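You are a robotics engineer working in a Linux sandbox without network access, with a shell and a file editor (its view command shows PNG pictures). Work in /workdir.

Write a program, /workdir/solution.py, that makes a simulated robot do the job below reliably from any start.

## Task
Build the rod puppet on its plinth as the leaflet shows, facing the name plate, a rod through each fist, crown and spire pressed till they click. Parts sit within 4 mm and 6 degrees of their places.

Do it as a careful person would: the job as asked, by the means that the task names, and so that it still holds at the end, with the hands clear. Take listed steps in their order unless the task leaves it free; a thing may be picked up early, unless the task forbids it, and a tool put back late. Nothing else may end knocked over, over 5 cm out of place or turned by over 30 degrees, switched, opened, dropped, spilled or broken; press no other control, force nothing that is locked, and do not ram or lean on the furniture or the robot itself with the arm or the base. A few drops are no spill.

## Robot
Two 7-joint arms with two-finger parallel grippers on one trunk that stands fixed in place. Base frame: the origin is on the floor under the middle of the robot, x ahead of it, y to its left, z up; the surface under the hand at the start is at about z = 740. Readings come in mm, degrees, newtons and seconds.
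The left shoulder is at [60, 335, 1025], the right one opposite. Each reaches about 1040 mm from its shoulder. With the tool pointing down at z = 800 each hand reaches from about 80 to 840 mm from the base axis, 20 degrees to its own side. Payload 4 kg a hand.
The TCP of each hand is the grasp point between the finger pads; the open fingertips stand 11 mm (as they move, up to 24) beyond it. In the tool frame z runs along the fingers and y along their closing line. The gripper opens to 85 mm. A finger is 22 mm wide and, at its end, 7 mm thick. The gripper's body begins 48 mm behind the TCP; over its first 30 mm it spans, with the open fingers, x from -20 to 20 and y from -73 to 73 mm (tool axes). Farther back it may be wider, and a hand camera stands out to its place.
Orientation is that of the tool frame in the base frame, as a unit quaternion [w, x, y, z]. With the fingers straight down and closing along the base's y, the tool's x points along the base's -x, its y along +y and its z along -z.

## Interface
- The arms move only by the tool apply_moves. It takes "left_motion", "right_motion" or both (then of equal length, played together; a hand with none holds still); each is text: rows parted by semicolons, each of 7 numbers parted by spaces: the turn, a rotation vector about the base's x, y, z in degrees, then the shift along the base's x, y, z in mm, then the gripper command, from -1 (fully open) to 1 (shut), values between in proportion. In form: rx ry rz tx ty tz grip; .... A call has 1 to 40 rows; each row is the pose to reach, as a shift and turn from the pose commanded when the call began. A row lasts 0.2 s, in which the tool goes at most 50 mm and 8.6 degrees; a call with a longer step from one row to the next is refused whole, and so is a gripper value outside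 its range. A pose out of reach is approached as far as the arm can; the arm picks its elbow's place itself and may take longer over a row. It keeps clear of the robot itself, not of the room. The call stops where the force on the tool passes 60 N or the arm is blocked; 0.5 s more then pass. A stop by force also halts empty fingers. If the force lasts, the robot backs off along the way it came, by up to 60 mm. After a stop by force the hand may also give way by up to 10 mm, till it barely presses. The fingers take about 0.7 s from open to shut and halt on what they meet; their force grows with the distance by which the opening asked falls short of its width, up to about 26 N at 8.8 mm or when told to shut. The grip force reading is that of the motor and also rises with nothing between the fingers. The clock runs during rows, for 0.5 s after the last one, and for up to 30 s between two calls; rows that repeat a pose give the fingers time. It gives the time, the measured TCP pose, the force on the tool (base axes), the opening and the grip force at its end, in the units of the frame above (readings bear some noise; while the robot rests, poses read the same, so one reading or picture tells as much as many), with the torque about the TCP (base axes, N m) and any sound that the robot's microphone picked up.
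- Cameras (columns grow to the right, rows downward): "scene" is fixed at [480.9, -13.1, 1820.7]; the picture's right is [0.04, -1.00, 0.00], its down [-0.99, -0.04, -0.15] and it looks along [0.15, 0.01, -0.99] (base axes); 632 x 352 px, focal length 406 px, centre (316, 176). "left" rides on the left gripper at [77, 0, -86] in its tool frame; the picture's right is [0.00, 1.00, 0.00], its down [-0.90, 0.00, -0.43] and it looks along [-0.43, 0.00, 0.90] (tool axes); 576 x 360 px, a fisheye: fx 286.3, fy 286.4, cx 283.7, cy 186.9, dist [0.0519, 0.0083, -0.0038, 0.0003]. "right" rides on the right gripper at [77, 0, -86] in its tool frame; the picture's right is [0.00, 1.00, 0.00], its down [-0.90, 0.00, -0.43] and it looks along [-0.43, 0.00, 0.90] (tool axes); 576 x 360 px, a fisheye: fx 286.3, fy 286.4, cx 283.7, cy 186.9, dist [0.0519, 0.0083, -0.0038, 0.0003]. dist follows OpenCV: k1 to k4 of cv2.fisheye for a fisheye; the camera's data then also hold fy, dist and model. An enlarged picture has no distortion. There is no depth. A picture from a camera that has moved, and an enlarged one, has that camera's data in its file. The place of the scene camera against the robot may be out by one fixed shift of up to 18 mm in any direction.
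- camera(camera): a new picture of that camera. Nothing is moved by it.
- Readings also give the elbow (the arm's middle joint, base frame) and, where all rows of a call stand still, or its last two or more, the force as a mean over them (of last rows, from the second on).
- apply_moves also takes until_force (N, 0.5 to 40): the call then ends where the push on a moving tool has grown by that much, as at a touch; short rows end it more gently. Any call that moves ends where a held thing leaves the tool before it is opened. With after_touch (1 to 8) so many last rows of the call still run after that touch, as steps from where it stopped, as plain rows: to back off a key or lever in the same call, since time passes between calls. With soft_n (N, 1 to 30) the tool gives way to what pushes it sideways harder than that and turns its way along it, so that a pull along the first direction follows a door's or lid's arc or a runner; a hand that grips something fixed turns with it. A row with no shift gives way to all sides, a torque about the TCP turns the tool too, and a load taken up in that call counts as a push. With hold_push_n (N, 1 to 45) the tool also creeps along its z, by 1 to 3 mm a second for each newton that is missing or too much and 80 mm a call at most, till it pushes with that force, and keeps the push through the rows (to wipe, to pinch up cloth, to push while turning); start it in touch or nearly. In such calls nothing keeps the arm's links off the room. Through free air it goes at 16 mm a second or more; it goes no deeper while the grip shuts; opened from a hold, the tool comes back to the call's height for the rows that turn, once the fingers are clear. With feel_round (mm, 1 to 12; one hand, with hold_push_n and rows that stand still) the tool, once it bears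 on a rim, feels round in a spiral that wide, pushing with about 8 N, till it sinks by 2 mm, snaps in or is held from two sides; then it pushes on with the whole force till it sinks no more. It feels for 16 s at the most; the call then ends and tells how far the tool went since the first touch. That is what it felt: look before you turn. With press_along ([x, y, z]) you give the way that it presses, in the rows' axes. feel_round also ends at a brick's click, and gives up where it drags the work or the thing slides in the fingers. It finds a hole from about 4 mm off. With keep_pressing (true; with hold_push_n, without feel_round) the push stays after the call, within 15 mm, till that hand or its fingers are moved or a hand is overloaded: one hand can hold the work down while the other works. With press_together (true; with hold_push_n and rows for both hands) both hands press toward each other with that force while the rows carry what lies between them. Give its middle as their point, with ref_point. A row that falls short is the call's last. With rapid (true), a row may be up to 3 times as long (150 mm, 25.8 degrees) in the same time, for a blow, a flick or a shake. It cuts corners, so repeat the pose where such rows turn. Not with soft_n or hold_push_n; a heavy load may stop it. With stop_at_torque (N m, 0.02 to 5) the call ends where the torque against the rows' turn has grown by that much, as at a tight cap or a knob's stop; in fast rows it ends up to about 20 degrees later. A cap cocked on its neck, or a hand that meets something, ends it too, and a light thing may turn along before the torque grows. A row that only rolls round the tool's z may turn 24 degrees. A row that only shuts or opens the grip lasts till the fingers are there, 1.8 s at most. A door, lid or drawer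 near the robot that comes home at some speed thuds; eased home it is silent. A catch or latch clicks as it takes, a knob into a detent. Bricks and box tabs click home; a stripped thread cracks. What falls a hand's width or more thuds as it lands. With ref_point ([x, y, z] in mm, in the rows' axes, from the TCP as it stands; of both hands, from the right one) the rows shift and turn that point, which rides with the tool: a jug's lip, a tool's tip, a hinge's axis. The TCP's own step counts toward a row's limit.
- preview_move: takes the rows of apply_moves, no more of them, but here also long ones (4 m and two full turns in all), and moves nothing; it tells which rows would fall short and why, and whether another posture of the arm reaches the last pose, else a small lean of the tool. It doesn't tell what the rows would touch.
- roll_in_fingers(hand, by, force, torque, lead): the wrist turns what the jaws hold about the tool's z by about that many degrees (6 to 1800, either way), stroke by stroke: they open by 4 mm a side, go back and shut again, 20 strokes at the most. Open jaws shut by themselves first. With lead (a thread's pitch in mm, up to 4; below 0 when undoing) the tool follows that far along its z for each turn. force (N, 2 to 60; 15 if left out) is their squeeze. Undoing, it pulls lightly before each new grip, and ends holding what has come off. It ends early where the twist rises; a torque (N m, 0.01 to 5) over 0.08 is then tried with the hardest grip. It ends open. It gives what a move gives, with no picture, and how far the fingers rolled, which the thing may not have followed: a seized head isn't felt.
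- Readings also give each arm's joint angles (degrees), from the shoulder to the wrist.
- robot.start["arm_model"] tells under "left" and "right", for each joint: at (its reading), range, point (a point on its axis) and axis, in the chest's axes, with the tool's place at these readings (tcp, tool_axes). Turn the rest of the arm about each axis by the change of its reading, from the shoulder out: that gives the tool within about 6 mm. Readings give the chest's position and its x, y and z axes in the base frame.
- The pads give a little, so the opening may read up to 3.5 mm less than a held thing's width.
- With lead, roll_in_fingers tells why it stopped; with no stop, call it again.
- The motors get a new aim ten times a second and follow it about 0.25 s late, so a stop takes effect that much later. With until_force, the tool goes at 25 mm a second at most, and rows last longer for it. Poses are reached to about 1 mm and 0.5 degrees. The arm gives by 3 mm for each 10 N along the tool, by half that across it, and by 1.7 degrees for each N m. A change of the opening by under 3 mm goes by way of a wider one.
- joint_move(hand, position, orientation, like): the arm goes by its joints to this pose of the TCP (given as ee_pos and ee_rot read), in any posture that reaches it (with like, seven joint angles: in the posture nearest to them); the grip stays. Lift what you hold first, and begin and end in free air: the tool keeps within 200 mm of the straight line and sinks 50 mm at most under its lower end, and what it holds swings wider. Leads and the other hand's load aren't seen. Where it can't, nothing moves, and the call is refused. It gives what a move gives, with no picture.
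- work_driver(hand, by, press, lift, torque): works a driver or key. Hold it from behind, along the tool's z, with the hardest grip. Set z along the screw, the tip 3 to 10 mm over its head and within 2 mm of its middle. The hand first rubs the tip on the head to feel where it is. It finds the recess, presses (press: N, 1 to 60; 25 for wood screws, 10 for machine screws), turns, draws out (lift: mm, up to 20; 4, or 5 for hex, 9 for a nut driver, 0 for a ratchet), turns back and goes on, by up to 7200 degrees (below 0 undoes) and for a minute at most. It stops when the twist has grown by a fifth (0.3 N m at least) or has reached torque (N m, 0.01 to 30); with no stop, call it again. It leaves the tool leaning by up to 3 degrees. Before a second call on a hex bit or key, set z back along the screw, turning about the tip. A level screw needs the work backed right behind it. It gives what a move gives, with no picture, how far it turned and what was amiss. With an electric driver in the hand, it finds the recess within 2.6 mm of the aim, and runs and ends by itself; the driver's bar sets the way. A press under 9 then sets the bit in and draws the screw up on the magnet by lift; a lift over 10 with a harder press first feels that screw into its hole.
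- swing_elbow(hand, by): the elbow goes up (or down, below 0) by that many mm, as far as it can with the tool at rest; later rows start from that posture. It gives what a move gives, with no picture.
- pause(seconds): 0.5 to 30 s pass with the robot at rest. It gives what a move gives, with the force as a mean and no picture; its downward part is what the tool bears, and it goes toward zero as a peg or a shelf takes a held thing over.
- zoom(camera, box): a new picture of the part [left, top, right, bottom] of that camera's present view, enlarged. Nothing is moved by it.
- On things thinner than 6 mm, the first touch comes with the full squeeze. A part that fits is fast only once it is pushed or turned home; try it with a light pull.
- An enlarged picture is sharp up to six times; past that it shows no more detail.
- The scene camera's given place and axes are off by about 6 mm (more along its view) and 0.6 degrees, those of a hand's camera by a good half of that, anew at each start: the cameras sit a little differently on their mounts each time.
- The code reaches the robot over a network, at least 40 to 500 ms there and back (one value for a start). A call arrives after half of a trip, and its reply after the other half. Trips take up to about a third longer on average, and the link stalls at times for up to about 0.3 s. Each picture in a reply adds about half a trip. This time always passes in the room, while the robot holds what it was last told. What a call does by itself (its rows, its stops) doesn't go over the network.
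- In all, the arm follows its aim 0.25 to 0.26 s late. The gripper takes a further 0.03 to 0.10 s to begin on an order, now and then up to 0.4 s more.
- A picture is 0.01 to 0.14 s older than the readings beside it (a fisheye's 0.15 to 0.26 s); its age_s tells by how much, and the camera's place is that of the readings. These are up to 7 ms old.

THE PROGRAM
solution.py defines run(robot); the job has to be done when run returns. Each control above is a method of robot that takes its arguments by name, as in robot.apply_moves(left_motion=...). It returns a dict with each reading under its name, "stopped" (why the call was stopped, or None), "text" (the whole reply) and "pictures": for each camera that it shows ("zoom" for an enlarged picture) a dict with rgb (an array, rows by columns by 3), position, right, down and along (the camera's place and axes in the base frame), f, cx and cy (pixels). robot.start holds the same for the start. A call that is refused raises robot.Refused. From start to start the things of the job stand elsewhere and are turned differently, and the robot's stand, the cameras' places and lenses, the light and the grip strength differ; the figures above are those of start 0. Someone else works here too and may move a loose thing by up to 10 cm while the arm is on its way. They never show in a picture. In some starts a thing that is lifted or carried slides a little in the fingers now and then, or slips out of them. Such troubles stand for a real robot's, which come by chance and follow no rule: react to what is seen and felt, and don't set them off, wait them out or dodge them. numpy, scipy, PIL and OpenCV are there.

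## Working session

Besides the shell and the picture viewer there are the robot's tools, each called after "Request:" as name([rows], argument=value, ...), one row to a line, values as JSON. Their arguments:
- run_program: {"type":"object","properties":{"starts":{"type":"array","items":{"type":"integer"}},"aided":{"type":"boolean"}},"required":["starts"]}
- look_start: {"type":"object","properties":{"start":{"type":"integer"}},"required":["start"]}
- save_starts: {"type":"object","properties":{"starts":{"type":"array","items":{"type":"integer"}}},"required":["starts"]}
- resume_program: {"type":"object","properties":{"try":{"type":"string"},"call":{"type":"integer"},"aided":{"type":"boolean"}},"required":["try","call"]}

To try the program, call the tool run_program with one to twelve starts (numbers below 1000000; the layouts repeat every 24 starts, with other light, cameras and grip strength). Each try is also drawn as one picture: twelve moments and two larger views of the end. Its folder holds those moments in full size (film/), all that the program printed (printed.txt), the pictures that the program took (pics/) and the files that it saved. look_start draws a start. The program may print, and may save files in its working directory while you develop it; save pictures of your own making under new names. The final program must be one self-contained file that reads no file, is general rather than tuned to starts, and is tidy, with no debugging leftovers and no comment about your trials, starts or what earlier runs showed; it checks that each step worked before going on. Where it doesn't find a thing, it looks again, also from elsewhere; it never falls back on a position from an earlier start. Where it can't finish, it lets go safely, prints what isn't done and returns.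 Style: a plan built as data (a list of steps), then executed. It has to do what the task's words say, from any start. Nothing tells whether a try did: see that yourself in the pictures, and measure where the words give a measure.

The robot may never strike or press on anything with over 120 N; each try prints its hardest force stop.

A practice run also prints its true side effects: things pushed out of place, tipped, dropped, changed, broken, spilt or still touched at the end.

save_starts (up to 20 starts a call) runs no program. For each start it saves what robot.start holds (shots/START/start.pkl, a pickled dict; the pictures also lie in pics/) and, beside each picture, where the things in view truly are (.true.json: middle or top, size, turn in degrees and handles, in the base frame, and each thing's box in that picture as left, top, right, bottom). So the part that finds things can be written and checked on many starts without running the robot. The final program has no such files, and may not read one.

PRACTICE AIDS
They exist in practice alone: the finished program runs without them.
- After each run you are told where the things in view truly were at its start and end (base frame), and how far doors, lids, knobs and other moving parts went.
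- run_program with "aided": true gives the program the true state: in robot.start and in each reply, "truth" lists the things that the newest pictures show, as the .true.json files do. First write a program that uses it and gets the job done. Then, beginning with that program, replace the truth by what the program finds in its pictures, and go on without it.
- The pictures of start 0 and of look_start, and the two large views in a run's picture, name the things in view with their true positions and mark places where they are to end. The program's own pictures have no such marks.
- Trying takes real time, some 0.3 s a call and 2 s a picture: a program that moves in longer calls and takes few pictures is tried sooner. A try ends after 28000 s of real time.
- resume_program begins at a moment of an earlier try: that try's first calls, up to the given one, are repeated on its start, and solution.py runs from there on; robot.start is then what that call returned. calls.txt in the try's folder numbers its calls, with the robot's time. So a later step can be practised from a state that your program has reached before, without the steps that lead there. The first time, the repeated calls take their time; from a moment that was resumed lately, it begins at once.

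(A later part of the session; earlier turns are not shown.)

```bash
cd /workdir; cat src/45_search.py src/50_room.py
```

```text
# ------------------------------------------------------------------------------------ finding things

UPRIGHT, ANY_WAY = np.array([1, 1, 0.05, 0.02, 0.02, 1]), np.ones(6)
DIRECTIONS = heading(137.508 * np.arange(80), np.degrees(np.arcsin(np.linspace(-0.99, 0.99, 80))))
SPOTS = np.stack(np.meshgrid(np.arange(300, 1100, 6.0), np.arange(-800, 700, 6.0), 0), -1)[:, :, 0]


@lru_cache(maxsize=None)
def aspects(shape):
    """Points on a shape and, in turns, points just off it; their colours; and how much each counts from
    each direction: the former where they show, the latter where they lie beside the outline."""
    points, normals, colours = (v[:300] for v in shape.surface)
    body, far = Body("", shape, np.eye(4)), 20 * shape.radius
    halo = points + unit(normals + unit(points - shape.centre)) * (4 + 0.05 * shape.radius)
    weight = np.mean(colours[:, None] == colours, 1) ** -0.4 * np.where(colours == WOOD, 0.3, 1)
    weights = np.zeros((len(points), 2, len(DIRECTIONS)), np.float32)
    for k, direction in enumerate(DIRECTIONS):
        lifted = points + 1.5 * shape.cell * normals
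        shows = (normals @ direction > 0.25) & ~hidden(lifted, far * direction, [body], ())
        beside = ~hidden(halo - 2 * shape.radius * direction, far * direction, [body], (), 2.5)
        weights[:, :, k] = np.c_[shows, beside] * weight[:, None] / weight.mean()
    return np.stack([points, halo], 1).reshape(-1, 3), np.repeat(colours, 2), weights.reshape(-1, len(DIRECTIONS))


@lru_cache(maxsize=None)
def rests(shape):
    """Rotations in which a shape may come to lie on a table, the likely ones more often."""
    hull, weight = ConvexHull(shape.cloud), shape.surface[0].mean(0)
    downs = Rotation.random(300, np.random.default_rng(0)).apply(Z)
    for _ in range(40):
        downs = downs[:, None] + 0.06 * np.vstack([np.zeros(3), DIRECTIONS[::6]])
        heights = (unit(downs) @ (hull.points[hull.vertices] - weight).T).max(-1)
        downs = unit(downs[np.arange(len(downs)), heights.argmin(1)])
    return rot([swing(down, -Z) for down in downs])


def showing(views, body, most=None):
    """The views that show a body, the sharpest first."""
    def sharpness(view):
        pixels = view.project(place(body.pose, body.shape.surface[0][:40]))
        seen = np.mean(sample(view.colours, pixels) > 0)
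        return seen * (seen > 0.3) * view.lens["f"] / norm(body.centre - view.eye)

    return [view for view in sorted(views, key=sharpness, reverse=True)[:most] if sharpness(view) > 0]


class Evidence:
    """The colours in some views, less those that the known bodies account for."""

    def __init__(self, views, known, table=None):
        self.views, self.known, self.table = views, known, table
        self.maps = [view.colours_without(known) for view in views]

    def _shown(self, points):
        """For each view: the sets of points that lie near its frame, and the colours there."""
        for view, image in zip(self.views, self.maps):
            rows = np.flatnonzero(view.holds(view.project(points[:, 0]), -view.size[0] / 4))
            if len(rows):
                yield view, rows, sample(image, view.project(points[rows]))

    def votes(self, points, colour):
        """From -1 to 1, how far the views agree that the points have this colour."""
        total, count = np.zeros((2, len(points)))
        for _, rows, shown in self._shown(points[:, None]):
            total[rows] += 2 * (shown[:, 0] & colour > 0) - 1.0 * (shown[:, 0] > 0)
            count[rows] += shown[:, 0] > 0
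        return total / (count + 0.7)

    def agreement(self, shape, poses, count=120):
        """From -1 to 1, how far the views show the shape's colours at these poses, and not round them."""
        points, colours, weights = (v[:2 * count] for v in aspects(shape))
        sums = np.zeros((4, len(poses)))
        for view, rows, shown in self._shown(place(poses, points).astype(np.float32)):
            sight = place(inv(poses[rows]), view.eye) - shape.centre
            counted = weights.T[(sight @ DIRECTIONS.T).argmax(1)] * (shown > 0)
            own = counted * (shown & colours > 0)
            sums[:, rows] += [own[:, ::2].sum(1), counted[:, ::2].sum(1), own[:, 1::2].sum(1), counted[:, 1::2].sum(1)]
        return (2 * sums[0] - sums[1]) / (sums[1] + 0.15 * count) - 0.8 * (sums[2] + 0.5) / (sums[3] + 2)

    def table_sides(self):
        """The lines that bound the table top, as outward normals and offsets."""
        blue = self.votes(SPOTS.reshape(-1, 3) + Z * TABLE_Z, BLUE).reshape(SPOTS.shape[:2]) > 0.5
        patches = ndimage.label(ndimage.binary_opening(blue, np.ones((4, 4))))[0]
        sizes = np.bincount(patches.ravel(), blue.ravel() & (patches.ravel() > 0))
        return ConvexHull(SPOTS[sizes[patches] > 0.15 * sizes.max(), :2]).equations

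    def overhang(self, points):
        return np.max(points[..., :2] @ self.table[:, :2].T + self.table[:, 2], -1)

    def misfit(self, shape, poses):
        """A measure of how far the poses lie off the table, or within it or a known body."""
        points = place(poses, shape.surface[0][:30])
        depth = np.maximum(TABLE_Z - points[..., 2], -clearance(points[..., None, :], self.known, 0.0, False))
        return np.clip(depth / 3 - 1, 0, 2).mean(1) + np.clip(self.overhang(points.mean(1)) / 50, 0, None)

    def guesses(self, shape, upright):
        """Poses on the table that put the shape's most telling colour where the pictures show it."""
        rng = np.random.default_rng(0)
        spots, floors = SPOTS[self.overhang(SPOTS) < 10], [TABLE_Z] + [TABLE_Z + TRAY_HEIGHT] * (shape.cell == 1)
        points, normals, colours = shape.surface
        colour = min((c for c in np.unique(colours) if np.mean(colours == c) > 0.06),
                     key=lambda c: [bool(c & common) for common in (WOOD, WHITE, CANE, BROWN, BLACK, GOLD, RED)])
        marks = (points - 2 * normals)[colours == colour][:500]
        if upright:
            turns = rot(Z * rng.uniform(0, 360, (1500, 1)))
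        else:
            turns = np.concatenate([rot(Z * rng.uniform(0, 360, (3000, 1))) @ np.tile(rests(shape), (10, 1, 1)),
                                    Rotation.random(3000, rng).as_matrix()])
        rises = np.percentile(marks[:, 2] - shape.low[2], [30, 85]) if upright else [6, 15, 30]
        anchors = np.vstack([spots + Z * (floor + rise) for floor in floors for rise in rises])
        anchors = anchors[clearance(anchors[:, None], self.known, 0.0, False) > -2]
        votes = self.votes(anchors, colour)
        anchors, votes = anchors[votes >= 0.6 * max(votes.max(), 0)], votes[votes >= 0.6 * max(votes.max(), 0)]
        if not len(anchors):
            return np.zeros((0, 4, 4))
        cell, crowd = np.unique(anchors[:, :2] // 40, axis=0, return_inverse=True, return_counts=True)[1:]
        chance = (votes + 0.01) ** 2 / np.sqrt(crowd[cell.ravel()])
        anchors = anchors[rng.choice(len(anchors), len(turns), p=chance / chance.sum())]
        poses = pose(anchors - np.einsum("nij,nj->ni", turns, marks[rng.integers(len(marks), size=len(turns))]), turns)
        if upright:
            levels = np.array(floors) - shape.low[2]
            poses[:, 2, 3] = levels[abs(poses[:, 2, 3:] - levels).argmin(1)]
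        return poses

    def climb(self, shape, poses, freedom, reach=1.0):
        """The few distinct poses, bred from these, that agree best with the colours."""
        rng = np.random.default_rng(0)
        scale = reach * freedom * np.repeat([3 + 0.1 * shape.radius, 14], 3)
        for count, keep, jitter in ((25, 50, 1), (45, 30, 0.7), (70, 16, 0.45), (100, 8, 0.25), (160, 3, 0)):
            order = np.argsort(self.misfit(shape, poses) - self.agreement(shape, poses, count))[:600]
            marks, best = place(poses[order], shape.landmarks), []
            while len(order) and len(best) < keep:
                best.append(order[0])
                far = norm(marks - marks[0], axis=-1).mean(1) > 2 + 0.15 * shape.radius
                order, marks = order[far], marks[far]
            poses = parents = poses[best]
            if jitter:
                poses = np.repeat(parents, 400 // keep, 0)
                change = rng.normal(size=(len(poses), 6)) * scale * jitter * rng.uniform(0.3, 1, (len(poses), 1))
                centres, turn = place(poses, shape.centre), rot(change[:, 3:])
                moves = pose(centres + change[:, :3] - np.einsum("nij,nj->ni", turn, centres), turn)
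                poses = np.concatenate([parents, moves @ poses])
        return poses

    def weigh(self, body, poses, root, play=0.5):
        """Fits a copy of the body from each of the poses; gives the best one's quality and pose."""
        trial, outcomes = Body(body.name, body.shape), [(0, -0.25, None)]
        for trial.pose in poses:
            views = showing(self.views, trial, 5)
            if views and self.agreement(body.shape, trial.pose[None])[0] > max(o[1] for o in outcomes) - 0.15:
                match = fit({trial: root}, views, self.known, play)[trial].match
                colour = self.agreement(body.shape, trial.pose[None], 300)[0]
                outcomes.append(((match + colour / 2) / 1.5, colour, trial.pose))
        return max(outcomes, key=lambda o: o[0])[::2]

# ------------------------------------------------------------------------------- room and clearance

WALL_POINT, WALL_NORMAL = np.array([400, -600, 0.0]), heading(81)
TRUNK = np.array([(0, 0, z, 150) for z in (750, 870, 990)] + [(-60, 0, z, 110) for z in (1110, 1230, 1350)]
                 + [(60, y, z, 60) for y in (-335, 335) for z in (780, 860, 940)], float)


class Trouble(Exception):
    """Something didn't go as planned."""


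class NoWay(Trouble):
    """A hand can't get to where it should."""


class Lost(Trouble):
    """A thing isn't where it was thought to be."""


class Stuck(Trouble):
    """A part is held in a way that is of no use."""


def finger_end(opening):
    """How far the fingertips stand beyond the TCP."""
    return min(24, math.sqrt(57.15 ** 2 - (opening / 2 - 5) ** 2) - 32)


@lru_cache(maxsize=None)
def gripper(opening):
    """Spheres (x, y, z, radius) that fill a hand in its tool frame."""
    w, e = opening / 2, finger_end(opening)
    knuckle = np.array([55 + opening / 12, -64 - opening / 3.7])
    finger = [(x, w + 3.2, e - z, 3.2) for x in (-8, -2.7, 2.7, 8) for z in (3.2, 9, 15, 21, 27, 34)]
    finger += [(x, w + y, e - 1, 1) for x in (-10, 10) for y in (1, 6)]
    finger += [(x, w + 8, e - z, 4.8) for x in (-3, 3) for z in (9, 16, 23, 30, 36)]
    finger += [(x, w + 16, e - 44, 8) for x in (-6, 6)]
    for t in (0, 0.3, 0.6):
        finger += [(x, w + 6 + t * (6.7 - w), e - 43 - t * (33 + e), 6.5) for x in (-13, 0, 13)]
    for t in (0, 0.33, 0.66, 1):
        finger += [(x, *(1 - t) * np.array([w + 26, e - 48]) + t * knuckle, 9) for x in (-7, 7)]
    finger += [(x, 11, -60, 11) for x in (-6, 6)] + [(0, 22, -82, 20), (0, 42, -82, 14), (58, 27, -151, 25)]
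    body = [(0, 0, -115, 41), (0, 0, -145, 44), (0, 0, -180, 47), (0, 0, -220, 47), (0, 0, -260, 48), (0, 0, -305, 56),
            (-40, 0, -92, 18), (-40, 0, -113, 18), (82, 0, -100, 20), (62, 0, -113, 13), (44, 0, -122, 13),
            (58, 0, -151, 25)]
    return np.vstack([finger, np.array(finger) * [1, -1, 1, 1], body])


def moved(T, spheres):
    centres = place(T, spheres[:, :3])
    return np.concatenate([centres, np.broadcast_to(spheres[:, 3:], centres.shape[:-1] + (1,))], -1)


def apart(spheres, others):
    """The least distance between each set of spheres and one other set."""
    sets = spheres.reshape(-1, *spheres.shape[-2:])
    least = np.empty(len(sets))
    for i, own in enumerate(sets):
        squares = np.sum(own[:, :3] ** 2, 1)[:, None] + np.sum(others[:, :3] ** 2, 1) - 2 * own[:, :3] @ others[:, :3].T
        least[i] = (np.sqrt(np.maximum(squares, 0)) - own[:, 3:] - others[:, 3]).min()
    return least.reshape(spheres.shape[:-2])


def bounds_clearance(points):
    return np.minimum(points[..., 2] - TABLE_Z, (points - WALL_POINT) @ WALL_NORMAL)


def clearance(spheres, bodies, enough=40.0, bounded=True):
    """The least distance of each set of spheres or points from the bodies, the table and the wall."""
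    points, radii = spheres[..., :3].reshape(-1, 3), spheres[..., 3:].sum(-1).ravel()
    free = np.minimum(bounds_clearance(points) - radii, enough) if bounded else np.full(len(points), enough)
    squares = np.sum(points ** 2, 1)
    for body in bodies:
        centre = body.centre
        near = squares - 2 * points @ centre + centre @ centre < (body.shape.radius + radii + enough) ** 2
        if near.any():
            free[near] = np.minimum(free[near], body.distance(points[near]) - radii[near])
    return free.reshape(spheres.shape[:-1]).min(-1)
```

```bash
cd /workdir; cat src/55_hand.py src/60_scene.py
```

```text
# ------------------------------------------------------------------------------------------- hands

TRANSIT_MARGIN = 28.0
LINKS = 12
EMPTY = 2.5


class Hand:
    """One arm with its gripper and camera."""

    def __init__(self, robot, side, things):
        self.robot, self.side, self.things = robot, side, things
        self.chain = Chain(robot.start["arm_model"][side], np.array(robot.start["chest position"]))
        self.other = self.load = self.hold = None
        self.read(robot.start)
        self.aim, self.opening = self.tool, 85.0
        self.camera = Camera(self)

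    def read(self, reply):
        w, x, y, z = reply[f"{self.side}_ee_rot"]
        self.tool = pose(reply[f"{self.side}_ee_pos"], Rotation.from_quat([x, y, z, w]).as_matrix())
        self.q = np.array(reply[f"{self.side}_joint angles"], float)
        self.force = np.array(reply[f"{self.side}_force"], float)
        self.width = reply[f"{self.side}_width"]
        if self.load:
            self.load.pose = self.tool @ self.hold

    def call(self, control, **arguments):
        reply = control(**arguments)
        self.other.read(reply)
        self.read(reply)
        for hand in (self, self.other):
            if hand.load and hand.width < EMPTY:
                lost, hand.load, hand.aim = hand.load, None, hand.tool
                lost.pose = None
                raise Lost(f"the {lost.name} slipped out of the fingers")
        return reply

    def rest(self, seconds=0.5):
        return self.call(self.robot.pause, seconds=seconds)

    @property
    def obstacles(self):
        return [b for b in self.things if b.pose is not None and b is not self.load and b is not self.other.load]

    def spheres(self, q=None, tool=None, loaded=True):
        """The spheres of arm, hand and load: as they are now, or in these postures."""
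        if q is None:
            q, tool = self.q, self.tool
        own, elbow, wrist = self.chain.forward(q)
        shares = np.linspace(0, 1, 7)[:, None]
        elbow, wrist = elbow[..., None, :], wrist[..., None, :]
        links = np.concatenate([self.chain.shoulder + shares[1:] * (elbow - self.chain.shoulder),
                                elbow + shares[1:] * (wrist - elbow)], -2)
        links = np.concatenate([links, np.full(links.shape[:-1] + (1,), 55.0)], -1)
        carried = gripper(round(min(85, max(self.width, 0))))
        if self.load and loaded:
            cloud = self.load.shape.cloud
            cloud = cloud[::max(1, len(cloud) // 80)]
            carried = np.vstack([carried, np.c_[place(self.hold, cloud), np.full(len(cloud), 2.0)]])
        return np.concatenate([links, moved(own if tool is None else tool, carried)], -2)

    def clearance(self, q, tool=None):
        spheres = self.spheres(q, tool)
        return np.minimum.reduce([clearance(spheres, self.obstacles), apart(spheres, self.other.spheres()),
                                  apart(spheres[..., 6:, :], TRUNK)])

    def efforts(self, ways):
        """For each way (a few tool poses) and posture: what it costs, and the joint angles along it."""
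        q = self.chain.postures(ways)
        elbow = self.chain.forward(q)[1]
        cost = self.chain.strain(q) + np.tile((SWIVELS - 15) / 70, 2) ** 2
        cost += np.clip(120 - bounds_clearance(elbow), 0, None) / 40
        cost[(bounds_clearance(elbow) < 70) | (elbow[..., 1] * self.chain.outward < 60) | (elbow[..., 2] < 960)] = np.inf
        steps = abs(np.diff(q, axis=1, append=q[:, -1:])).max((1, 3))
        return np.where(steps < 50, cost.max(1), np.inf), np.swapaxes(q, 1, 2)

    def choices(self, ways, costs, margin, avoid=None):
        """The ways whose start is clear by the margin and whose arm is clear all along, the cheapest
        first: their number, and the joint angles and spheres along them."""
        costs = np.broadcast_to(costs, len(ways))
        rows = np.argsort(costs)[:min(1500, np.isfinite(costs).sum())]
        if not len(rows):
            return
        effort, q = self.efforts(ways[rows])
        effort = effort + abs(q[:, :, 0] - self.q).max(-1) / 70 + costs[rows, None]
        order = np.argsort(effort, axis=None)[:min(1500, np.isfinite(effort).sum())]
        blocked = set()
        for i, k in zip(*np.unravel_index(order, effort.shape)):
            if i not in blocked:
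                spheres = self.spheres(q[i, k], ways[rows[i]])
                if (clearance(spheres[0, LINKS:], self.obstacles) < margin
                        or avoid is not None and apart(spheres[:, LINKS:], avoid).min() < 0):
                    blocked.add(i)
                elif (clearance(spheres[:, :LINKS], self.obstacles).min() > 15 and apart(spheres[:, 6:], TRUNK).min() > 5
                      and (avoid is None or apart(spheres[:, :LINKS], avoid).min() > 0)):
                    yield rows[i], q[i, k], spheres

    def go(self, ways, costs=0.0, margin=4.0, avoid=None):
        """Goes to the start of the cheapest way that it can reach, and tells which that is."""
        other = self.other.spheres() + [0, 0, 0, margin]
        choices = self.choices(ways, costs, margin, other if avoid is None else np.vstack([other, avoid]))
        for i, q, _ in itertools.islice(choices, 6):
            if max(gap(ways[i, 0], self.tool)) < 1.5 or self._travel(ways[i, 0], q[0]):
                return i
        raise NoWay(f"the {self.side} hand finds no clear way")

    def _travel(self, target, goal):
        """Follows a clear route by the joints, in shorter legs where a long one is refused."""
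        for longest in (150, 50, 20):
            route = self._route(goal)
            if route is None:
                return False
            legs = [a + (b - a) * share for a, b in zip(route, route[1:])
                    for share in np.linspace(0, 1, math.ceil(abs(b - a).max() / longest + 1e-6) + 1)[1:]]
            try:
                for q in legs[:-1]:
                    self._joint_move(self.chain.forward(q)[0], q)
                self._joint_move(target, goal)
                return True
            except self.robot.Refused:
                continue
        return False

    def _route(self, goal):
        """Postures from here to the goal with clear straight ways between them, or None."""
        error = self.tool[:3, 3] - self.chain.forward(self.q)[0][:3, 3]
        ends = [(self.tool, self.clearance(self.q, self.tool)), (self.chain.forward(goal)[0], self.clearance(goal))]

        def clear(a, b):
            q = np.linspace(a, b, int(abs(b - a).max() / 1.5) + 3)
            tools = shifted(self.chain.forward(q)[0], error * np.exp(-abs(q - self.q).max(1, keepdims=True) / 20))
            way = tools[:, :3, 3]
            if (way[:, 2].min() < min(way[0, 2], way[-1, 2]) - 35
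                    or norm(way - np.linspace(way[0], way[-1], len(q)), axis=1).max() > 170):
                return False
            need = np.minimum(TRANSIT_MARGIN, np.min([free - 2 + 0.2 * norm(way - end[:3, 3], axis=1)
                                                      for end, free in ends], 0))
            return all(np.all(self.clearance(q[k::3], tools[k::3]) >= need[k::3]) for k in range(3))

        if clear(self.q, goal):
            return [self.q, goal]
        nodes = [self.q, goal]
        for q, (end, _) in zip(nodes[:2], ends):
            backs = [shifted(end, up * Z - back * end[:3, 2]) for up in (0, 50, 120, 220) for back in (0, 50, 120)]
            options = self.chain.postures(np.array(backs[1:]))
            nodes += list(options[np.arange(len(options)), norm(options - q, axis=-1).argmin(1)])
        rng = np.random.default_rng(0)
        scatter = rng.normal(size=(240, 7)) * rng.uniform(8, 35, (240, 1))
        nodes = np.vstack([nodes, self.q + rng.random((240, 1)) * (goal - self.q) + scatter])
        usable = np.all((nodes > self.chain.limits[:, 0] + 5) & (nodes < self.chain.limits[:, 1] - 5), 1)
        usable &= (nodes[:, 1] > 8) & (nodes[:, 3] > 20) & (abs(nodes[:, 5]) > 12)
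        usable[usable] = self.clearance(nodes[usable]) > 8
        nodes = nodes[usable | (np.arange(len(nodes)) < 2)]
        change = nodes[:, None] - nodes
        costs = abs(change).max(-1) + 0.3 * norm(change, axis=-1) + 25
        costs[0, 1], checked = np.inf, set()
        for _ in range(150):
            before = dijkstra(costs, indices=0, return_predecessors=True)[1]
            if before[1] < 0:
                break
            path = [1]
            while path[0]:
                path.insert(0, before[path[0]])
            for leg in zip(path, path[1:]):
                if leg not in checked and not clear(*nodes[list(leg)]):
                    costs[leg] = np.inf
                    costs[:, [i for i in leg if i > 1]] += 6
                    break
                checked.add(leg)
            else:
                return list(nodes[path])
        return None

    def _joint_move(self, target, q):
        x, y, z, w = Rotation.from_matrix(target[:3, :3]).as_quat().tolist()
        reply = self.call(self.robot.joint_move, hand=self.side, position=target[:3, 3].tolist(),
                          orientation=[w, x, y, z], like=q.tolist())
        self.aim = self.tool if reply["stopped"] else target
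        if reply["stopped"]:
            raise Trouble(f"the {self.side} arm was stopped: {reply['stopped']}")

    def slide(self, target=None, opening=None, step=30.0, settle=1, **options):
        """Moves the tool along a straight line, so many mm a row, and sets the fingers."""
        start, target = self.aim, self.aim if target is None else target
        self.opening = self.opening if opening is None else float(np.clip(opening, 0, 85))
        distance, turn = gap(target, start)
        count = min(max(1, math.ceil(distance / step), math.ceil(turn / min(6, step))), 40 - settle)
        way = between(start, target, np.minimum(np.arange(1, count + settle + 1) / count, 1))
        rows = np.c_[rotvec(way[:, :3, :3] @ start[:3, :3].T), way[:, :3, 3] - start[:3, 3],
                     np.full(len(way), 1 - self.opening / 42.5)]
        motion = "; ".join(" ".join(f"{v:.3f}" for v in row) for row in rows)
        reply = self.call(self.robot.apply_moves, **{f"{self.side}_motion": motion}, **options)
        self.aim = target
        if "on the row's line" in (reply["stopped"] or "") and distance > 0.1:
            done = (self.tool[:3, 3] - start[:3, 3]) @ (target[:3, 3] - start[:3, 3]) / distance ** 2
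            self.aim = between(start, target, [np.clip(done, 0, 1)])[0]
        elif reply["stopped"]:
            self.aim = self.tool
        return reply

    def open(self):
        if self.opening < 85 and not self.load:
            self.slide(opening=85)

    def let_go(self):
        """Opens the fingers a little and draws them back along themselves."""
        self.load = None
        self.slide(opening=self.width + FINGER_PLAY, settle=2)
        self.slide(backed(self.aim, [25])[0], step=4, settle=0, until_force=8)
        self.slide(backed(self.aim, [BACK_OFF - 25])[0], step=15)

    def carry(self, target, **options):
        """Moves the load along a straight line to this pose."""
        wanted = target @ inv(self.hold)
        return self.slide(pose(wanted[:3, 3] + self.aim[:3, 3] - self.tool[:3, 3],
                               wanted[:3, :3] @ self.tool[:3, :3].T @ self.aim[:3, :3]), **options)

    def viewpoints(self, point, directions, distances):
        """Tool poses from which the camera sees a point clear of the fingers, at every roll."""
        directions = np.reshape(directions, (-1, 1, 1, 3))
        rolls = rot(Z * np.arange(0, 360, 30.0)[:, None]) @ rot(X * -14)
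        eyes = point - directions * np.reshape(distances, (-1, 1, 1))
        return (pose(eyes, axes_from(directions, np.cross(directions, [0.01, 0, 1])) @ rolls)
                @ inv(self.camera.mount)).reshape(-1, 4, 4)


class Camera:
    """The camera that rides on a hand."""

    def __init__(self, hand):
        self.hand, self.lens = hand, hand.robot.start["pictures"][hand.side]
        self.mount = inv(hand.tool) @ camera_pose(self.lens)
        self.correction, self.colour_table = np.eye(4), None

    def balance(self, views):
        """Learns the camera's colours from the table top, the bluest of what it shows."""
        tones = np.vstack([v.table_tones() for v in views if v.camera is self])
        warmth = tones[:, 0] + tones[:, 1]
        self.colour_table = colour_table(np.median(tones[warmth < np.percentile(warmth, 20) + 0.07], 0))

    @property
    def pose(self):
        return self.hand.tool @ self.mount @ self.correction

    def screens(self):
        """The spheres of the robot that may stand in the way."""
        spheres = np.vstack([h.spheres(loaded=False) for h in (self.hand, self.hand.other)])
        return spheres[norm(spheres[:, :3] - self.pose[:3, 3], axis=1) > spheres[:, 3] + 25]

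    def view(self, points=None):
        """A new view: of all, or enlarged to hold the points; None if they are out of sight."""
        robot, side = self.hand.robot, self.hand.side
        if points is None:
            return View(robot.camera(camera=side)["pictures"][side], self, self.screens())
        size = np.array(self.lens["rgb"].shape[1::-1])
        pixels = to_pixels(self.lens, self.pose, points)
        if not np.all((pixels > 0) & (pixels < size), 1).any():
            return None
        low, high = np.clip(pixels.min(0) - 4, 0, size), np.clip(pixels.max(0) + 4, 0, size)
        half = np.maximum((high - low) / 2, size[0] / 14)
        middle = np.clip((low + high) / 2, half, size - half)
        box = np.rint([*middle - half, *middle + half]).astype(int).tolist()
        return View(robot.zoom(camera=side, box=box)["pictures"]["zoom"], self, self.screens())

# ------------------------------------------------------------------------------------------- scene

WORK_AREA = np.array([660, -70, 760.0])
UNSEEN = Shape([block(750, -50, 330, 560, TABLE_Z, 990, WOOD), block(1000, -100, 150, 330, TABLE_Z, 1130, WOOD)], cell=15)
FOUND, SEEN_WELL, GONE = 0.5, 0.55, -0.55


def box_round(point, half, height=40):
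    return point + np.array(list(itertools.product((-half, half), (-half, half), (-height / 2, height / 2))))


def extent(*bodies, margin=8):
    return np.vstack([place(body.pose, body.shape.cloud) + side * margin for body in bodies for side in (-1, 1)])


def overlaps(shape, T, bodies):
    points = place(T, shape.surface[0][:100])
    return any(np.mean(body.distance(points) < 2) > 0.4 for body in bodies)


class Scene:
    """Both hands, and all that their cameras have shown of the things on the table."""

    def __init__(self, robot, parts):
        self.parts = parts
        self.plinth, self.leaflet = Body("plinth", PLINTH), Body("leaflet", LEAFLET)
        self.trays = [Body("limb tray", LIMB_TRAY), Body("body tray", BODY_TRAY)]
        self.unseen = Body("what hasn't been seen", UNSEEN, np.eye(4))
        self.things = [self.plinth, self.leaflet, *self.trays, *parts]
        self.built, self.table, self.surveys = [], None, 0
        self.hands = [Hand(robot, side, self.things + [self.unseen]) for side in ("left", "right")]
        self.hands[0].other, self.hands[1].other = self.hands[::-1]

    @property
    def known(self):
        return [b for b in self.things if b.pose is not None]

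    @property
    def loose(self):
        return [b for b in self.known if b in self.parts and b not in self.built + [hand.load for hand in self.hands]]

    def pictures(self, *boxes):
        """New views from both hands, enlarged to hold each of these sets of points."""
        self.hands[0].rest()
        return [view for box in boxes for hand in self.hands if (view := hand.camera.view(box))]

    def locate(self, spreads, views):
        """Fits bodies to views; a load that has slid too far for that is first sought by its colours."""
        before = {body: body.pose for body in spreads}
        fits = fit(spreads, views, self.known, play=1.5)
        for hand in self.hands:
            if (part := hand.load) in spreads:
                if fits[part].match < SEEN_WELL:
                    evidence = Evidence(views, [b for b in self.known if b is not part], self.table)
                    guesses = [part.pose, *evidence.climb(part.shape, before[part][None], ANY_WAY)]
                    quality, T = evidence.weigh(part, guesses, spread(2, 5), play=1.5)
                    part.pose = T if quality else before[part]
                    fits = fit(spreads, views, self.known, play=1.5)
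                hand.hold = inv(hand.tool) @ part.pose
        return fits

    def missed(self, views, bodies):
        """Those of the bodies whose places these views show empty."""
        return [body for body in bodies if Evidence(showing(views, body), [b for b in self.known if b is not body])
                .agreement(body.shape, body.pose[None])[0] < GONE]

    def park(self, hand, avoid=None):
        """Takes a hand up to its own side of the table."""
        poses = hand.viewpoints(WORK_AREA + 330 * hand.chain.outward * Y,
                                heading(np.array([-12, 10, -35]) * hand.chain.outward, -52), [440, 520])
        hand.go(poses[:, None], margin=20, avoid=avoid)

    @staticmethod
    def _pictures(hand, *boxes):
        hand.rest()
        return [view for box in boxes if (view := hand.camera.view(box))]

    def _visit(self, hand, point, azimuth, elevation, *boxes, distance=440):
        """Views from about this direction, whole (None) or enlarged; none if it is out of reach."""
        azimuth, elevation = azimuth * hand.chain.outward + 17 * math.sin(2 * self.surveys), elevation + self.surveys
        turns = np.array([0, -10, 10, -25, 25])
        poses = hand.viewpoints(point, heading(azimuth + turns, elevation), [distance, distance + 40])
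        try:
            hand.go(poses[:, None], np.repeat(abs(turns) / 25, len(poses) // len(turns)), margin=10)
        except NoWay:
            return []
        return self._pictures(hand, *boxes)

    def survey(self, seats_in_use=()):
        """Looks at the whole table, from other places each time, and finds every loose thing anew."""
        middle, views = box_round(WORK_AREA, 170), []
        sides = {hand: WORK_AREA + 300 * hand.chain.outward * Y for hand in self.hands}
        for hand in self.hands:
            views += self._visit(hand, sides[hand], -12, -52, None)
        for hand in self.hands:
            views += self._visit(hand, WORK_AREA, -60, -55, None, middle)
            views += self._visit(hand, WORK_AREA, 0, -84, None, middle, box_round(sides[hand], 170))
            views += self._visit(hand, WORK_AREA, 5, -48, None, middle)
            views += self._visit(hand, sides[hand], -12, -52, box_round(sides[hand], 190))
        self.surveys += 1
        if self.table is None:
            for hand in self.hands:
                hand.camera.balance(views)
            self.table = Evidence(views, []).table_sides()
        loose = [part for part in self.parts if part not in self.built and all(part is not h.load for h in self.hands)]
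        seen_before = [(b.shape, b.pose) for b in self.known]
        seats = {part: inv(self.plinth.pose) @ part.pose for part in self.built}
        for body in (self.plinth, self.leaflet, *self.trays, *loose, *seats):
            body.pose = None
        self._find([self.plinth], views, seen_before)
        if self.plinth.pose is None:
            raise Lost("the plinth wasn't found")
        for part, seat in seats.items():
            part.pose = self.plinth.pose @ seat
        if self.unseen.pose is not None:
            self._calibrate(views, (4, 1.5))
        self._find([self.leaflet, *self.trays], views, seen_before)
        for tray in self.trays:
            if tray.pose is not None and any(HOMES.get(part.shape, [None])[0] is tray.shape for part in loose):
                hand = max(self.hands, key=lambda h: h.chain.outward * tray.centre[1])
                for azimuth, elevation in ((0, -80), (30, -55), (-45, -55)):
                    views += self._visit(hand, tray.centre, azimuth, elevation, box_round(tray.centre, 150))
        homes = [(shape, tray.pose @ pose(home)) for shape, (holder, places) in HOMES.items() for home in places
                 for tray in self.trays if tray.shape is holder and tray.pose is not None]
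        self._find(loose, views, seen_before + homes + [(shape, self.plinth.pose @ seat) for shape, seat in seats_in_use])
        if self.unseen.pose is not None and all(b.pose is not None for b in (self.leaflet, *self.trays)):
            self.unseen.pose = None
            self._calibrate(views + self._close_ups(), (2.5, 1))

    def _close_ups(self):
        """Near views of the plinth from both hands, each turned another way."""
        views, top = [], place(self.plinth.pose, PLINTH.cloud)
        for hand in self.hands:
            point = self.plinth.pose[:3, 3]
            views += self._visit(hand, point, 0, -82, top, distance=210)
            with contextlib.suppress(NoWay):
                hand.go(turned(hand.tool, np.outer([100, -100, 70, -70], Z), point)[:, None], [0, 0, 2, 2], margin=15)
                views += self._pictures(hand, top)
            views += self._visit(hand, point, -45, -50, top, distance=220)
            self.park(hand)
        return views

    def _find(self, bodies, views, expected):
        """Finds bodies: first where they are expected, then standing anywhere, then lying anyhow."""
        for stage in ("expected", "standing", "lying"):
            progress = True
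            while progress:
                asked = {b.shape: b for b in bodies[::-1] if b.pose is None and (stage != "lying" or b in self.parts)}
                evidence, bids, progress = Evidence(views, self.known, self.table) if asked else None, [], False
                for shape, body in asked.items():
                    hints = [T for own, T in expected if own is shape and not overlaps(shape, T, self.known)]
                    bids.append((*self._bid(evidence, body, hints if stage == "expected" else None, stage == "lying"), body))
                for quality, T, body in sorted(bids, key=lambda bid: -bid[0]):
                    if quality > FOUND and not overlaps(body.shape, T, self.known):
                        body.pose, progress = T, True

    def _bid(self, evidence, body, hints, lying):
        """The quality and pose of the best place for a body in the pictures."""
        shape, k = body.shape, body.shape.cell
        root = spread([2, 2, 2], [5, 5, 5]) if lying else spread([2 * k, 2 * k, 1], [0.3, 0.3, 2])
        if hints is not None:
            return evidence.weigh(body, hints, root)
        poses = evidence.guesses(shape, not lying)
        if not len(poses):
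            return 0, None
        poses = evidence.climb(shape, poses, ANY_WAY if lying else UPRIGHT)
        if body is self.plinth or body in self.trays:
            poses = np.concatenate([poses[:2], turned(poses[:1], Z * 180, place(poses[0], shape.centre))])
        quality, T = evidence.weigh(body, poses, root)
        if body in self.trays and T is not None:
            T = max((T, turned(T, Z * 180, T[:3, 3])), key=lambda T: sum(
                evidence.agreement(part, T @ pose(places)).sum() for part, (tray, places) in HOMES.items() if tray is shape))
            quality, T = evidence.weigh(body, [T], root)
        return quality, T

    def _calibrate(self, views, doubts):
        """Corrects the cameras' places so that all views agree on the plinth."""
        others = [b for b in self.known if b is not self.plinth]
        for doubt in doubts:
            sightings = []
            for view in showing(views, self.plinth):
                alone = Body("plinth", PLINTH, self.plinth.pose)
                found = fit({alone: spread([doubt] * 3, [doubt / 4] * 3)}, [view], others)[alone]
                sightings.append((view, alone.pose, found))
            calibrate(self.plinth, sightings)
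            for view in views:
                view.pose = view.given @ view.camera.correction
```

```bash
cd /workdir; cat src/65_grasps.py src/90_plan.py
```

```text
# ------------------------------------------------------------------------------------------ grasps

FINGER_PLAY, BACK_OFF, LIFT = 10.0, 65.0, 65.0


def across(point, direction, cost=0.0):
    """A place to pinch a part along one direction."""
    return np.array(point, float), [direction], cost


def around(point, axis, cost=0.0):
    """A place to pinch a part along any direction square to an axis."""
    axis = unit(axis)
    return np.array(point, float), rot(np.outer(np.arange(0, 180, 30), axis)) @ (Z if axis[1] else Y), cost


PINCHES = {
    CENTRE_ROD: [across((0, 0, z), Y, cost) for z, cost in ((200, 0), (160, 0), (112, 0), (70, 1))],
    HAND_ROD: [across((0, 0, z), Y, cost) for z, cost in ((189, 0), (150, 1), (110, 1))],
    SKIRT: [across((0, 0, z), Y) for z in (80, 55, 30)],
    BELT: [across((0, 0, 7), Y), across((14, 0, 7), Z, 1)],
    COLLAR: [across((0, 0, 5), Y), across((9, 0, 5), Z, 2)],
    TORSO: [across((0, 0, 47), X, 0.5), around((0, 0, 6), Z, 0.5), across((0, 0, 45), Y), across((0, 29, 33), X, 1),
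            across((22, 0, 44), Y, 1.5), across((-22, 0, 44), Y, 1.5)],
    WING: [*(across((0, 0, z), X, 1) for z in (72, 75, 78)),
           *(across((x, 0, z), Y) for x, z in ((0, 70), (25, 50), (-25, 50), (0, 45)))],
    HEAD: [around((0, 0, 44), Z), around((0, 0, 6), Z, 1), around((0, 0, 62), Z, 2)],
    UPPER_ARM: [around((2, 0, 4.4), X), around((13, 0, 3.4), X), around((22.2, 0, -14), Z, 0.5),
                around((25.5, 0, -28), (-5.5, 0, 21), 0.5), around((44, 0, -38), Z, 0.5), across((44, 0, -38), Z, 1),
                across((0, 0, -9), Y, 2)],
    FOREARM: [around((0, -20, 6.5), Y), around((0, 0, 6.5), Z), around((0, -50, 6.5), Z, 0.5),
              across((0, -50, 6.5), Z, 1)],
    CROWN: [across((0, 0, 4), Y), across((0, 0, 15), Y, 0.5), across((0, 0, 34), Y, 3)],
    SPIRE: [across((0, 0, 5), Y), across((0, 0, 17), Y, 3)],
}


def backed(tools, distances):
    """For each tool pose, the poses so far back along the fingers."""
    return tools[..., None, :, :] @ pose(np.outer(distances, -Z))


def raised(tools, heights):
    return pose(np.outer(heights, Z)) @ tools[..., None, :, :]


def finger_room(ways, openings, bodies, bounded=True):
    """The least clearance of the gripper along each way, a row of tool poses."""
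    openings, free = np.broadcast_to(np.rint(np.minimum(openings, 85)), len(ways)), np.full(len(ways), 10.0)
    for k in range(ways.shape[1]):
        for opening in np.unique(openings[free > 0]):
            rows = np.flatnonzero((openings == opening) & (free > 0))
            free[rows] = np.minimum(free[rows], clearance(moved(ways[rows, k], gripper(opening)), bodies, 10.0, bounded))
    return free


@lru_cache(maxsize=None)
def grasps(shape):
    """Tool poses in a part's frame at which the pads meet it face to face, their openings and costs."""
    skin, found = np.vstack([shape.surface[0][:3000], shape.edges[0]]), []
    for site, closings, cost in PINCHES[shape]:
        points = skin[norm(skin - site, axis=1) < 50] - site
        for closing in closings:
            frames = rot(np.outer(np.arange(0, 360, 15), closing)) @ axes_from(closing, X if closing[2] > 0.9 else Z)
            frames = frames[..., [1, 2, 0]]
            x, y, z = np.moveaxis(points @ frames, -1, 0)
            weight = (shape.surface[0].mean(0) - site) @ frames
            for depth, side in ((5, 0), (11, 0), (19, 0), (6, 6), (6, -6)):
                pads = np.array([(abs(x - side) < 11 + k) & (abs(z - depth + 18.5) < 18.5 + k) for k in (-3.5, 0, 2)])
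                reach = np.array([np.where(pads, way, -99).max(-1) for way in (y, -y)])
                under, high, low = pads[1], reach[0, 1], -reach[1, 1]
                slope = (np.diff(reach, axis=1) / [[3.5], [2]]).max((0, 1))
                contacts = under & np.array([y > high[:, None] - 0.4, y < low[:, None] + 0.4])
                spots = np.array([np.sum(contacts * v, -1) / (contacts.sum(-1) + 1e-9) for v in (x, z)])
                off, (aside, ahead) = norm(spots[:, 0] - spots[:, 1], axis=0), spots.mean(1)
                costs = (cost + off / 3 + 3 * slope + abs(aside - side) / 8 + np.clip(9 - depth + ahead, 0, None) / 4
                         + np.hypot(weight[:, 0] - aside, weight[:, 2] - ahead) / 60)
                for k in np.flatnonzero((off < 3) & (slope < 0.45) & (high - low > 4) & (high - low < 78)):
                    tcp = site + frames[k] @ [side, (high[k] + low[k]) / 2, depth - finger_end(high[k] - low[k])]
                    found += [(pose(tcp, frames[k] * flip), high[k] - low[k], costs[k]) for flip in ([1, 1, 1], [-1, -1, 1])]
    tools, widths, costs = map(np.array, zip(*found))
    own = [Body("", shape, np.eye(4))]
    clear = finger_room(backed(tools, [0, 10, 25]), widths + FINGER_PLAY, own, False) > 1.5
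    return tools[clear], widths[clear], costs[clear]


def spins(shape):
    """The turns that leave a shape as it is."""
    return pose(rotation=rot(np.outer(np.arange(0, 360, 15 if shape.round else 360), Z)))


def way_costs(hand, ways, carrying, backing, widths, bodies):
    """What it costs a hand to follow each way.  The fingers are shut on the part while it makes the
    moves 'carrying' from the way's middle pose, and a little open while it makes those in 'backing'."""
    wrists = ways[..., :3, 3] - WRIST_TO_TCP * ways[..., :3, 2]
    rows = np.flatnonzero(np.all((norm(wrists - hand.chain.shoulder, axis=-1) < UPPER_LINK + LOWER_LINK - 8)
                                 & (wrists[..., 2] > TABLE_Z + 60), 1))
    free = finger_room(raised(ways[rows, 1], carrying), widths[rows], bodies)
    rows, free = rows[free > 1], free[free > 1]
    free = np.minimum(free, finger_room(backed(ways[rows, 1], backing), widths[rows] + FINGER_PLAY, bodies))
    rows, free = rows[free > 1], free[free > 1]
    costs = np.full(len(ways), np.inf)
    for some in np.array_split(np.arange(len(rows)), len(rows) // 500 + 1):
        if len(some):
            costs[rows[some]] = hand.efforts(ways[rows[some]])[0].min(1) + 4 * np.clip(1 - free[some] / 6, 0, 1) ** 2
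    return costs


def pick_ways(hand, part, lift, tools, widths, bodies):
    """For each grasp and each of the part's spins: the way to pick the part up, and its cost."""
    at = (part.pose @ spins(part.shape) @ tools[:, None]).reshape(-1, 4, 4)
    ways = np.stack([backed(at, [BACK_OFF])[:, 0], at, shifted(at, lift * Z)], 1)
    costs = way_costs(hand, ways, [0, 8, 20, 40], [0, 8, 20, 40, BACK_OFF], np.repeat(widths, len(at) // len(tools)),
                      [b for b in bodies if b is not part])
    return ways.reshape(len(tools), -1, 3, 4, 4), costs.reshape(len(tools), -1)


def place_ways(hand, shape, seat, rise, tools, widths, bodies):
    """For each grasp and each of the part's spins: the way to lower it onto its seat, and its cost."""
    at = (seat @ spins(shape) @ tools[:, None]).reshape(-1, 4, 4)
    ways = np.stack([shifted(at, rise * Z), at, backed(at, [BACK_OFF])[:, 0]], 1)
    costs = way_costs(hand, ways, np.linspace(-1, rise, int(rise / 15) + 2), [0, 8, 20, 40, BACK_OFF],
                      np.repeat(widths, len(at) // len(tools)), bodies)
    return ways.reshape(len(tools), -1, 3, 4, 4), costs.reshape(len(tools), -1)


def shortlist(tools, costs, most):
    """The cheapest grasps that differ clearly from each other."""
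    order, best = np.argsort(costs)[:np.isfinite(costs).sum()], []
    while len(order) and len(best) < most:
        best.append(order[0])
        order = order[norm(tools[order, :3] / [0.45, 0.45, 0.45, 7] - tools[order[0], :3] / [0.45, 0.45, 0.45, 7],
                           axis=(1, 2)) > 1]
    return np.array(best, int)


def sharing_costs(tool, width, tools, widths, least=4):
    """What it costs to take a part by each of these grasps while another hand holds it."""
    giver = np.vstack([moved(tool, gripper(round(width))),
                       moved(backed(tool, [0, 15]), gripper(round(min(85, width + FINGER_PLAY)))).reshape(-1, 4)])
    free = np.array([apart(moved(backed(T, [0, 15, 40]), gripper(round(min(85, w + FINGER_PLAY)))), giver).min()
                     if np.dot(T[:3, 2], tool[:3, 2]) < 0.35 else 0 for T, w in zip(tools, widths)])
    return np.where(free > least, 3 * np.clip(1 - free / 20, 0, 1) ** 2 + tools[:, :3, 2] @ tool[:3, 2] + 1, np.inf)

# -------------------------------------------------------------------------------------------- plan

@dataclass
class Step:
    """One part and its seat in the puppet's frame.  'through' names what it has to enter on its way
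    down, each with the height above the seat at which they meet."""
    name: str
    shape: Shape
    position: tuple
    through: dict
    yaw: float = 0.0
    tenon: bool = False
    clicks: bool = False

    @property
    def seat(self):
        return pose(self.position, rot(Z * self.yaw))

    @property
    def rise(self):
        return max(self.through.values())

    @property
    def tip(self):
        """The point of the part that goes in first."""
        return -Z * self.rise * self.tenon


PLAN = [
    Step("centre rod", CENTRE_ROD, (0, 0, -24), {"plinth": 24}),
    Step("skirt", SKIRT, (0, 0, 0), {"centre rod": 200}),
    Step("belt", BELT, (0, 0, 95), {"centre rod": 105}),
    Step("torso", TORSO, (0, 0, 109), {"centre rod": 91}),
    Step("wing", WING, (0, 30, 148.8), {"torso": 14}, tenon=True),
    Step("collar", COLLAR, (0, 0, 169), {"centre rod": 31}),
    Step("left upper arm", UPPER_ARM, (28, 0, 162.2), {"torso": 14}, tenon=True),
    Step("right upper arm", UPPER_ARM, (-28, 0, 162.2), {"torso": 14}, yaw=180, tenon=True),
    Step("left forearm", FOREARM, (72, 0, 132.2), {"left upper arm": 14}, tenon=True),
    Step("right forearm", FOREARM, (-72, 0, 132.2), {"right upper arm": 14}, tenon=True),
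    Step("left hand rod", HAND_ROD, (72, -50, -24), {"left forearm": 167.7, "plinth": 24}),
    Step("right hand rod", HAND_ROD, (-72, -50, -24), {"right forearm": 167.7, "plinth": 24}),
    Step("head", HEAD, (0, 0, 180), {"centre rod": 20}),
    Step("crown", CROWN, (0, 0, 236), {"head": 10}, clicks=True),
    Step("spire", SPIRE, (0, 0, 266), {"crown": 9}, clicks=True),
]
SEATS = {"plinth": np.eye(4), **{step.name: step.seat for step in PLAN}}
```

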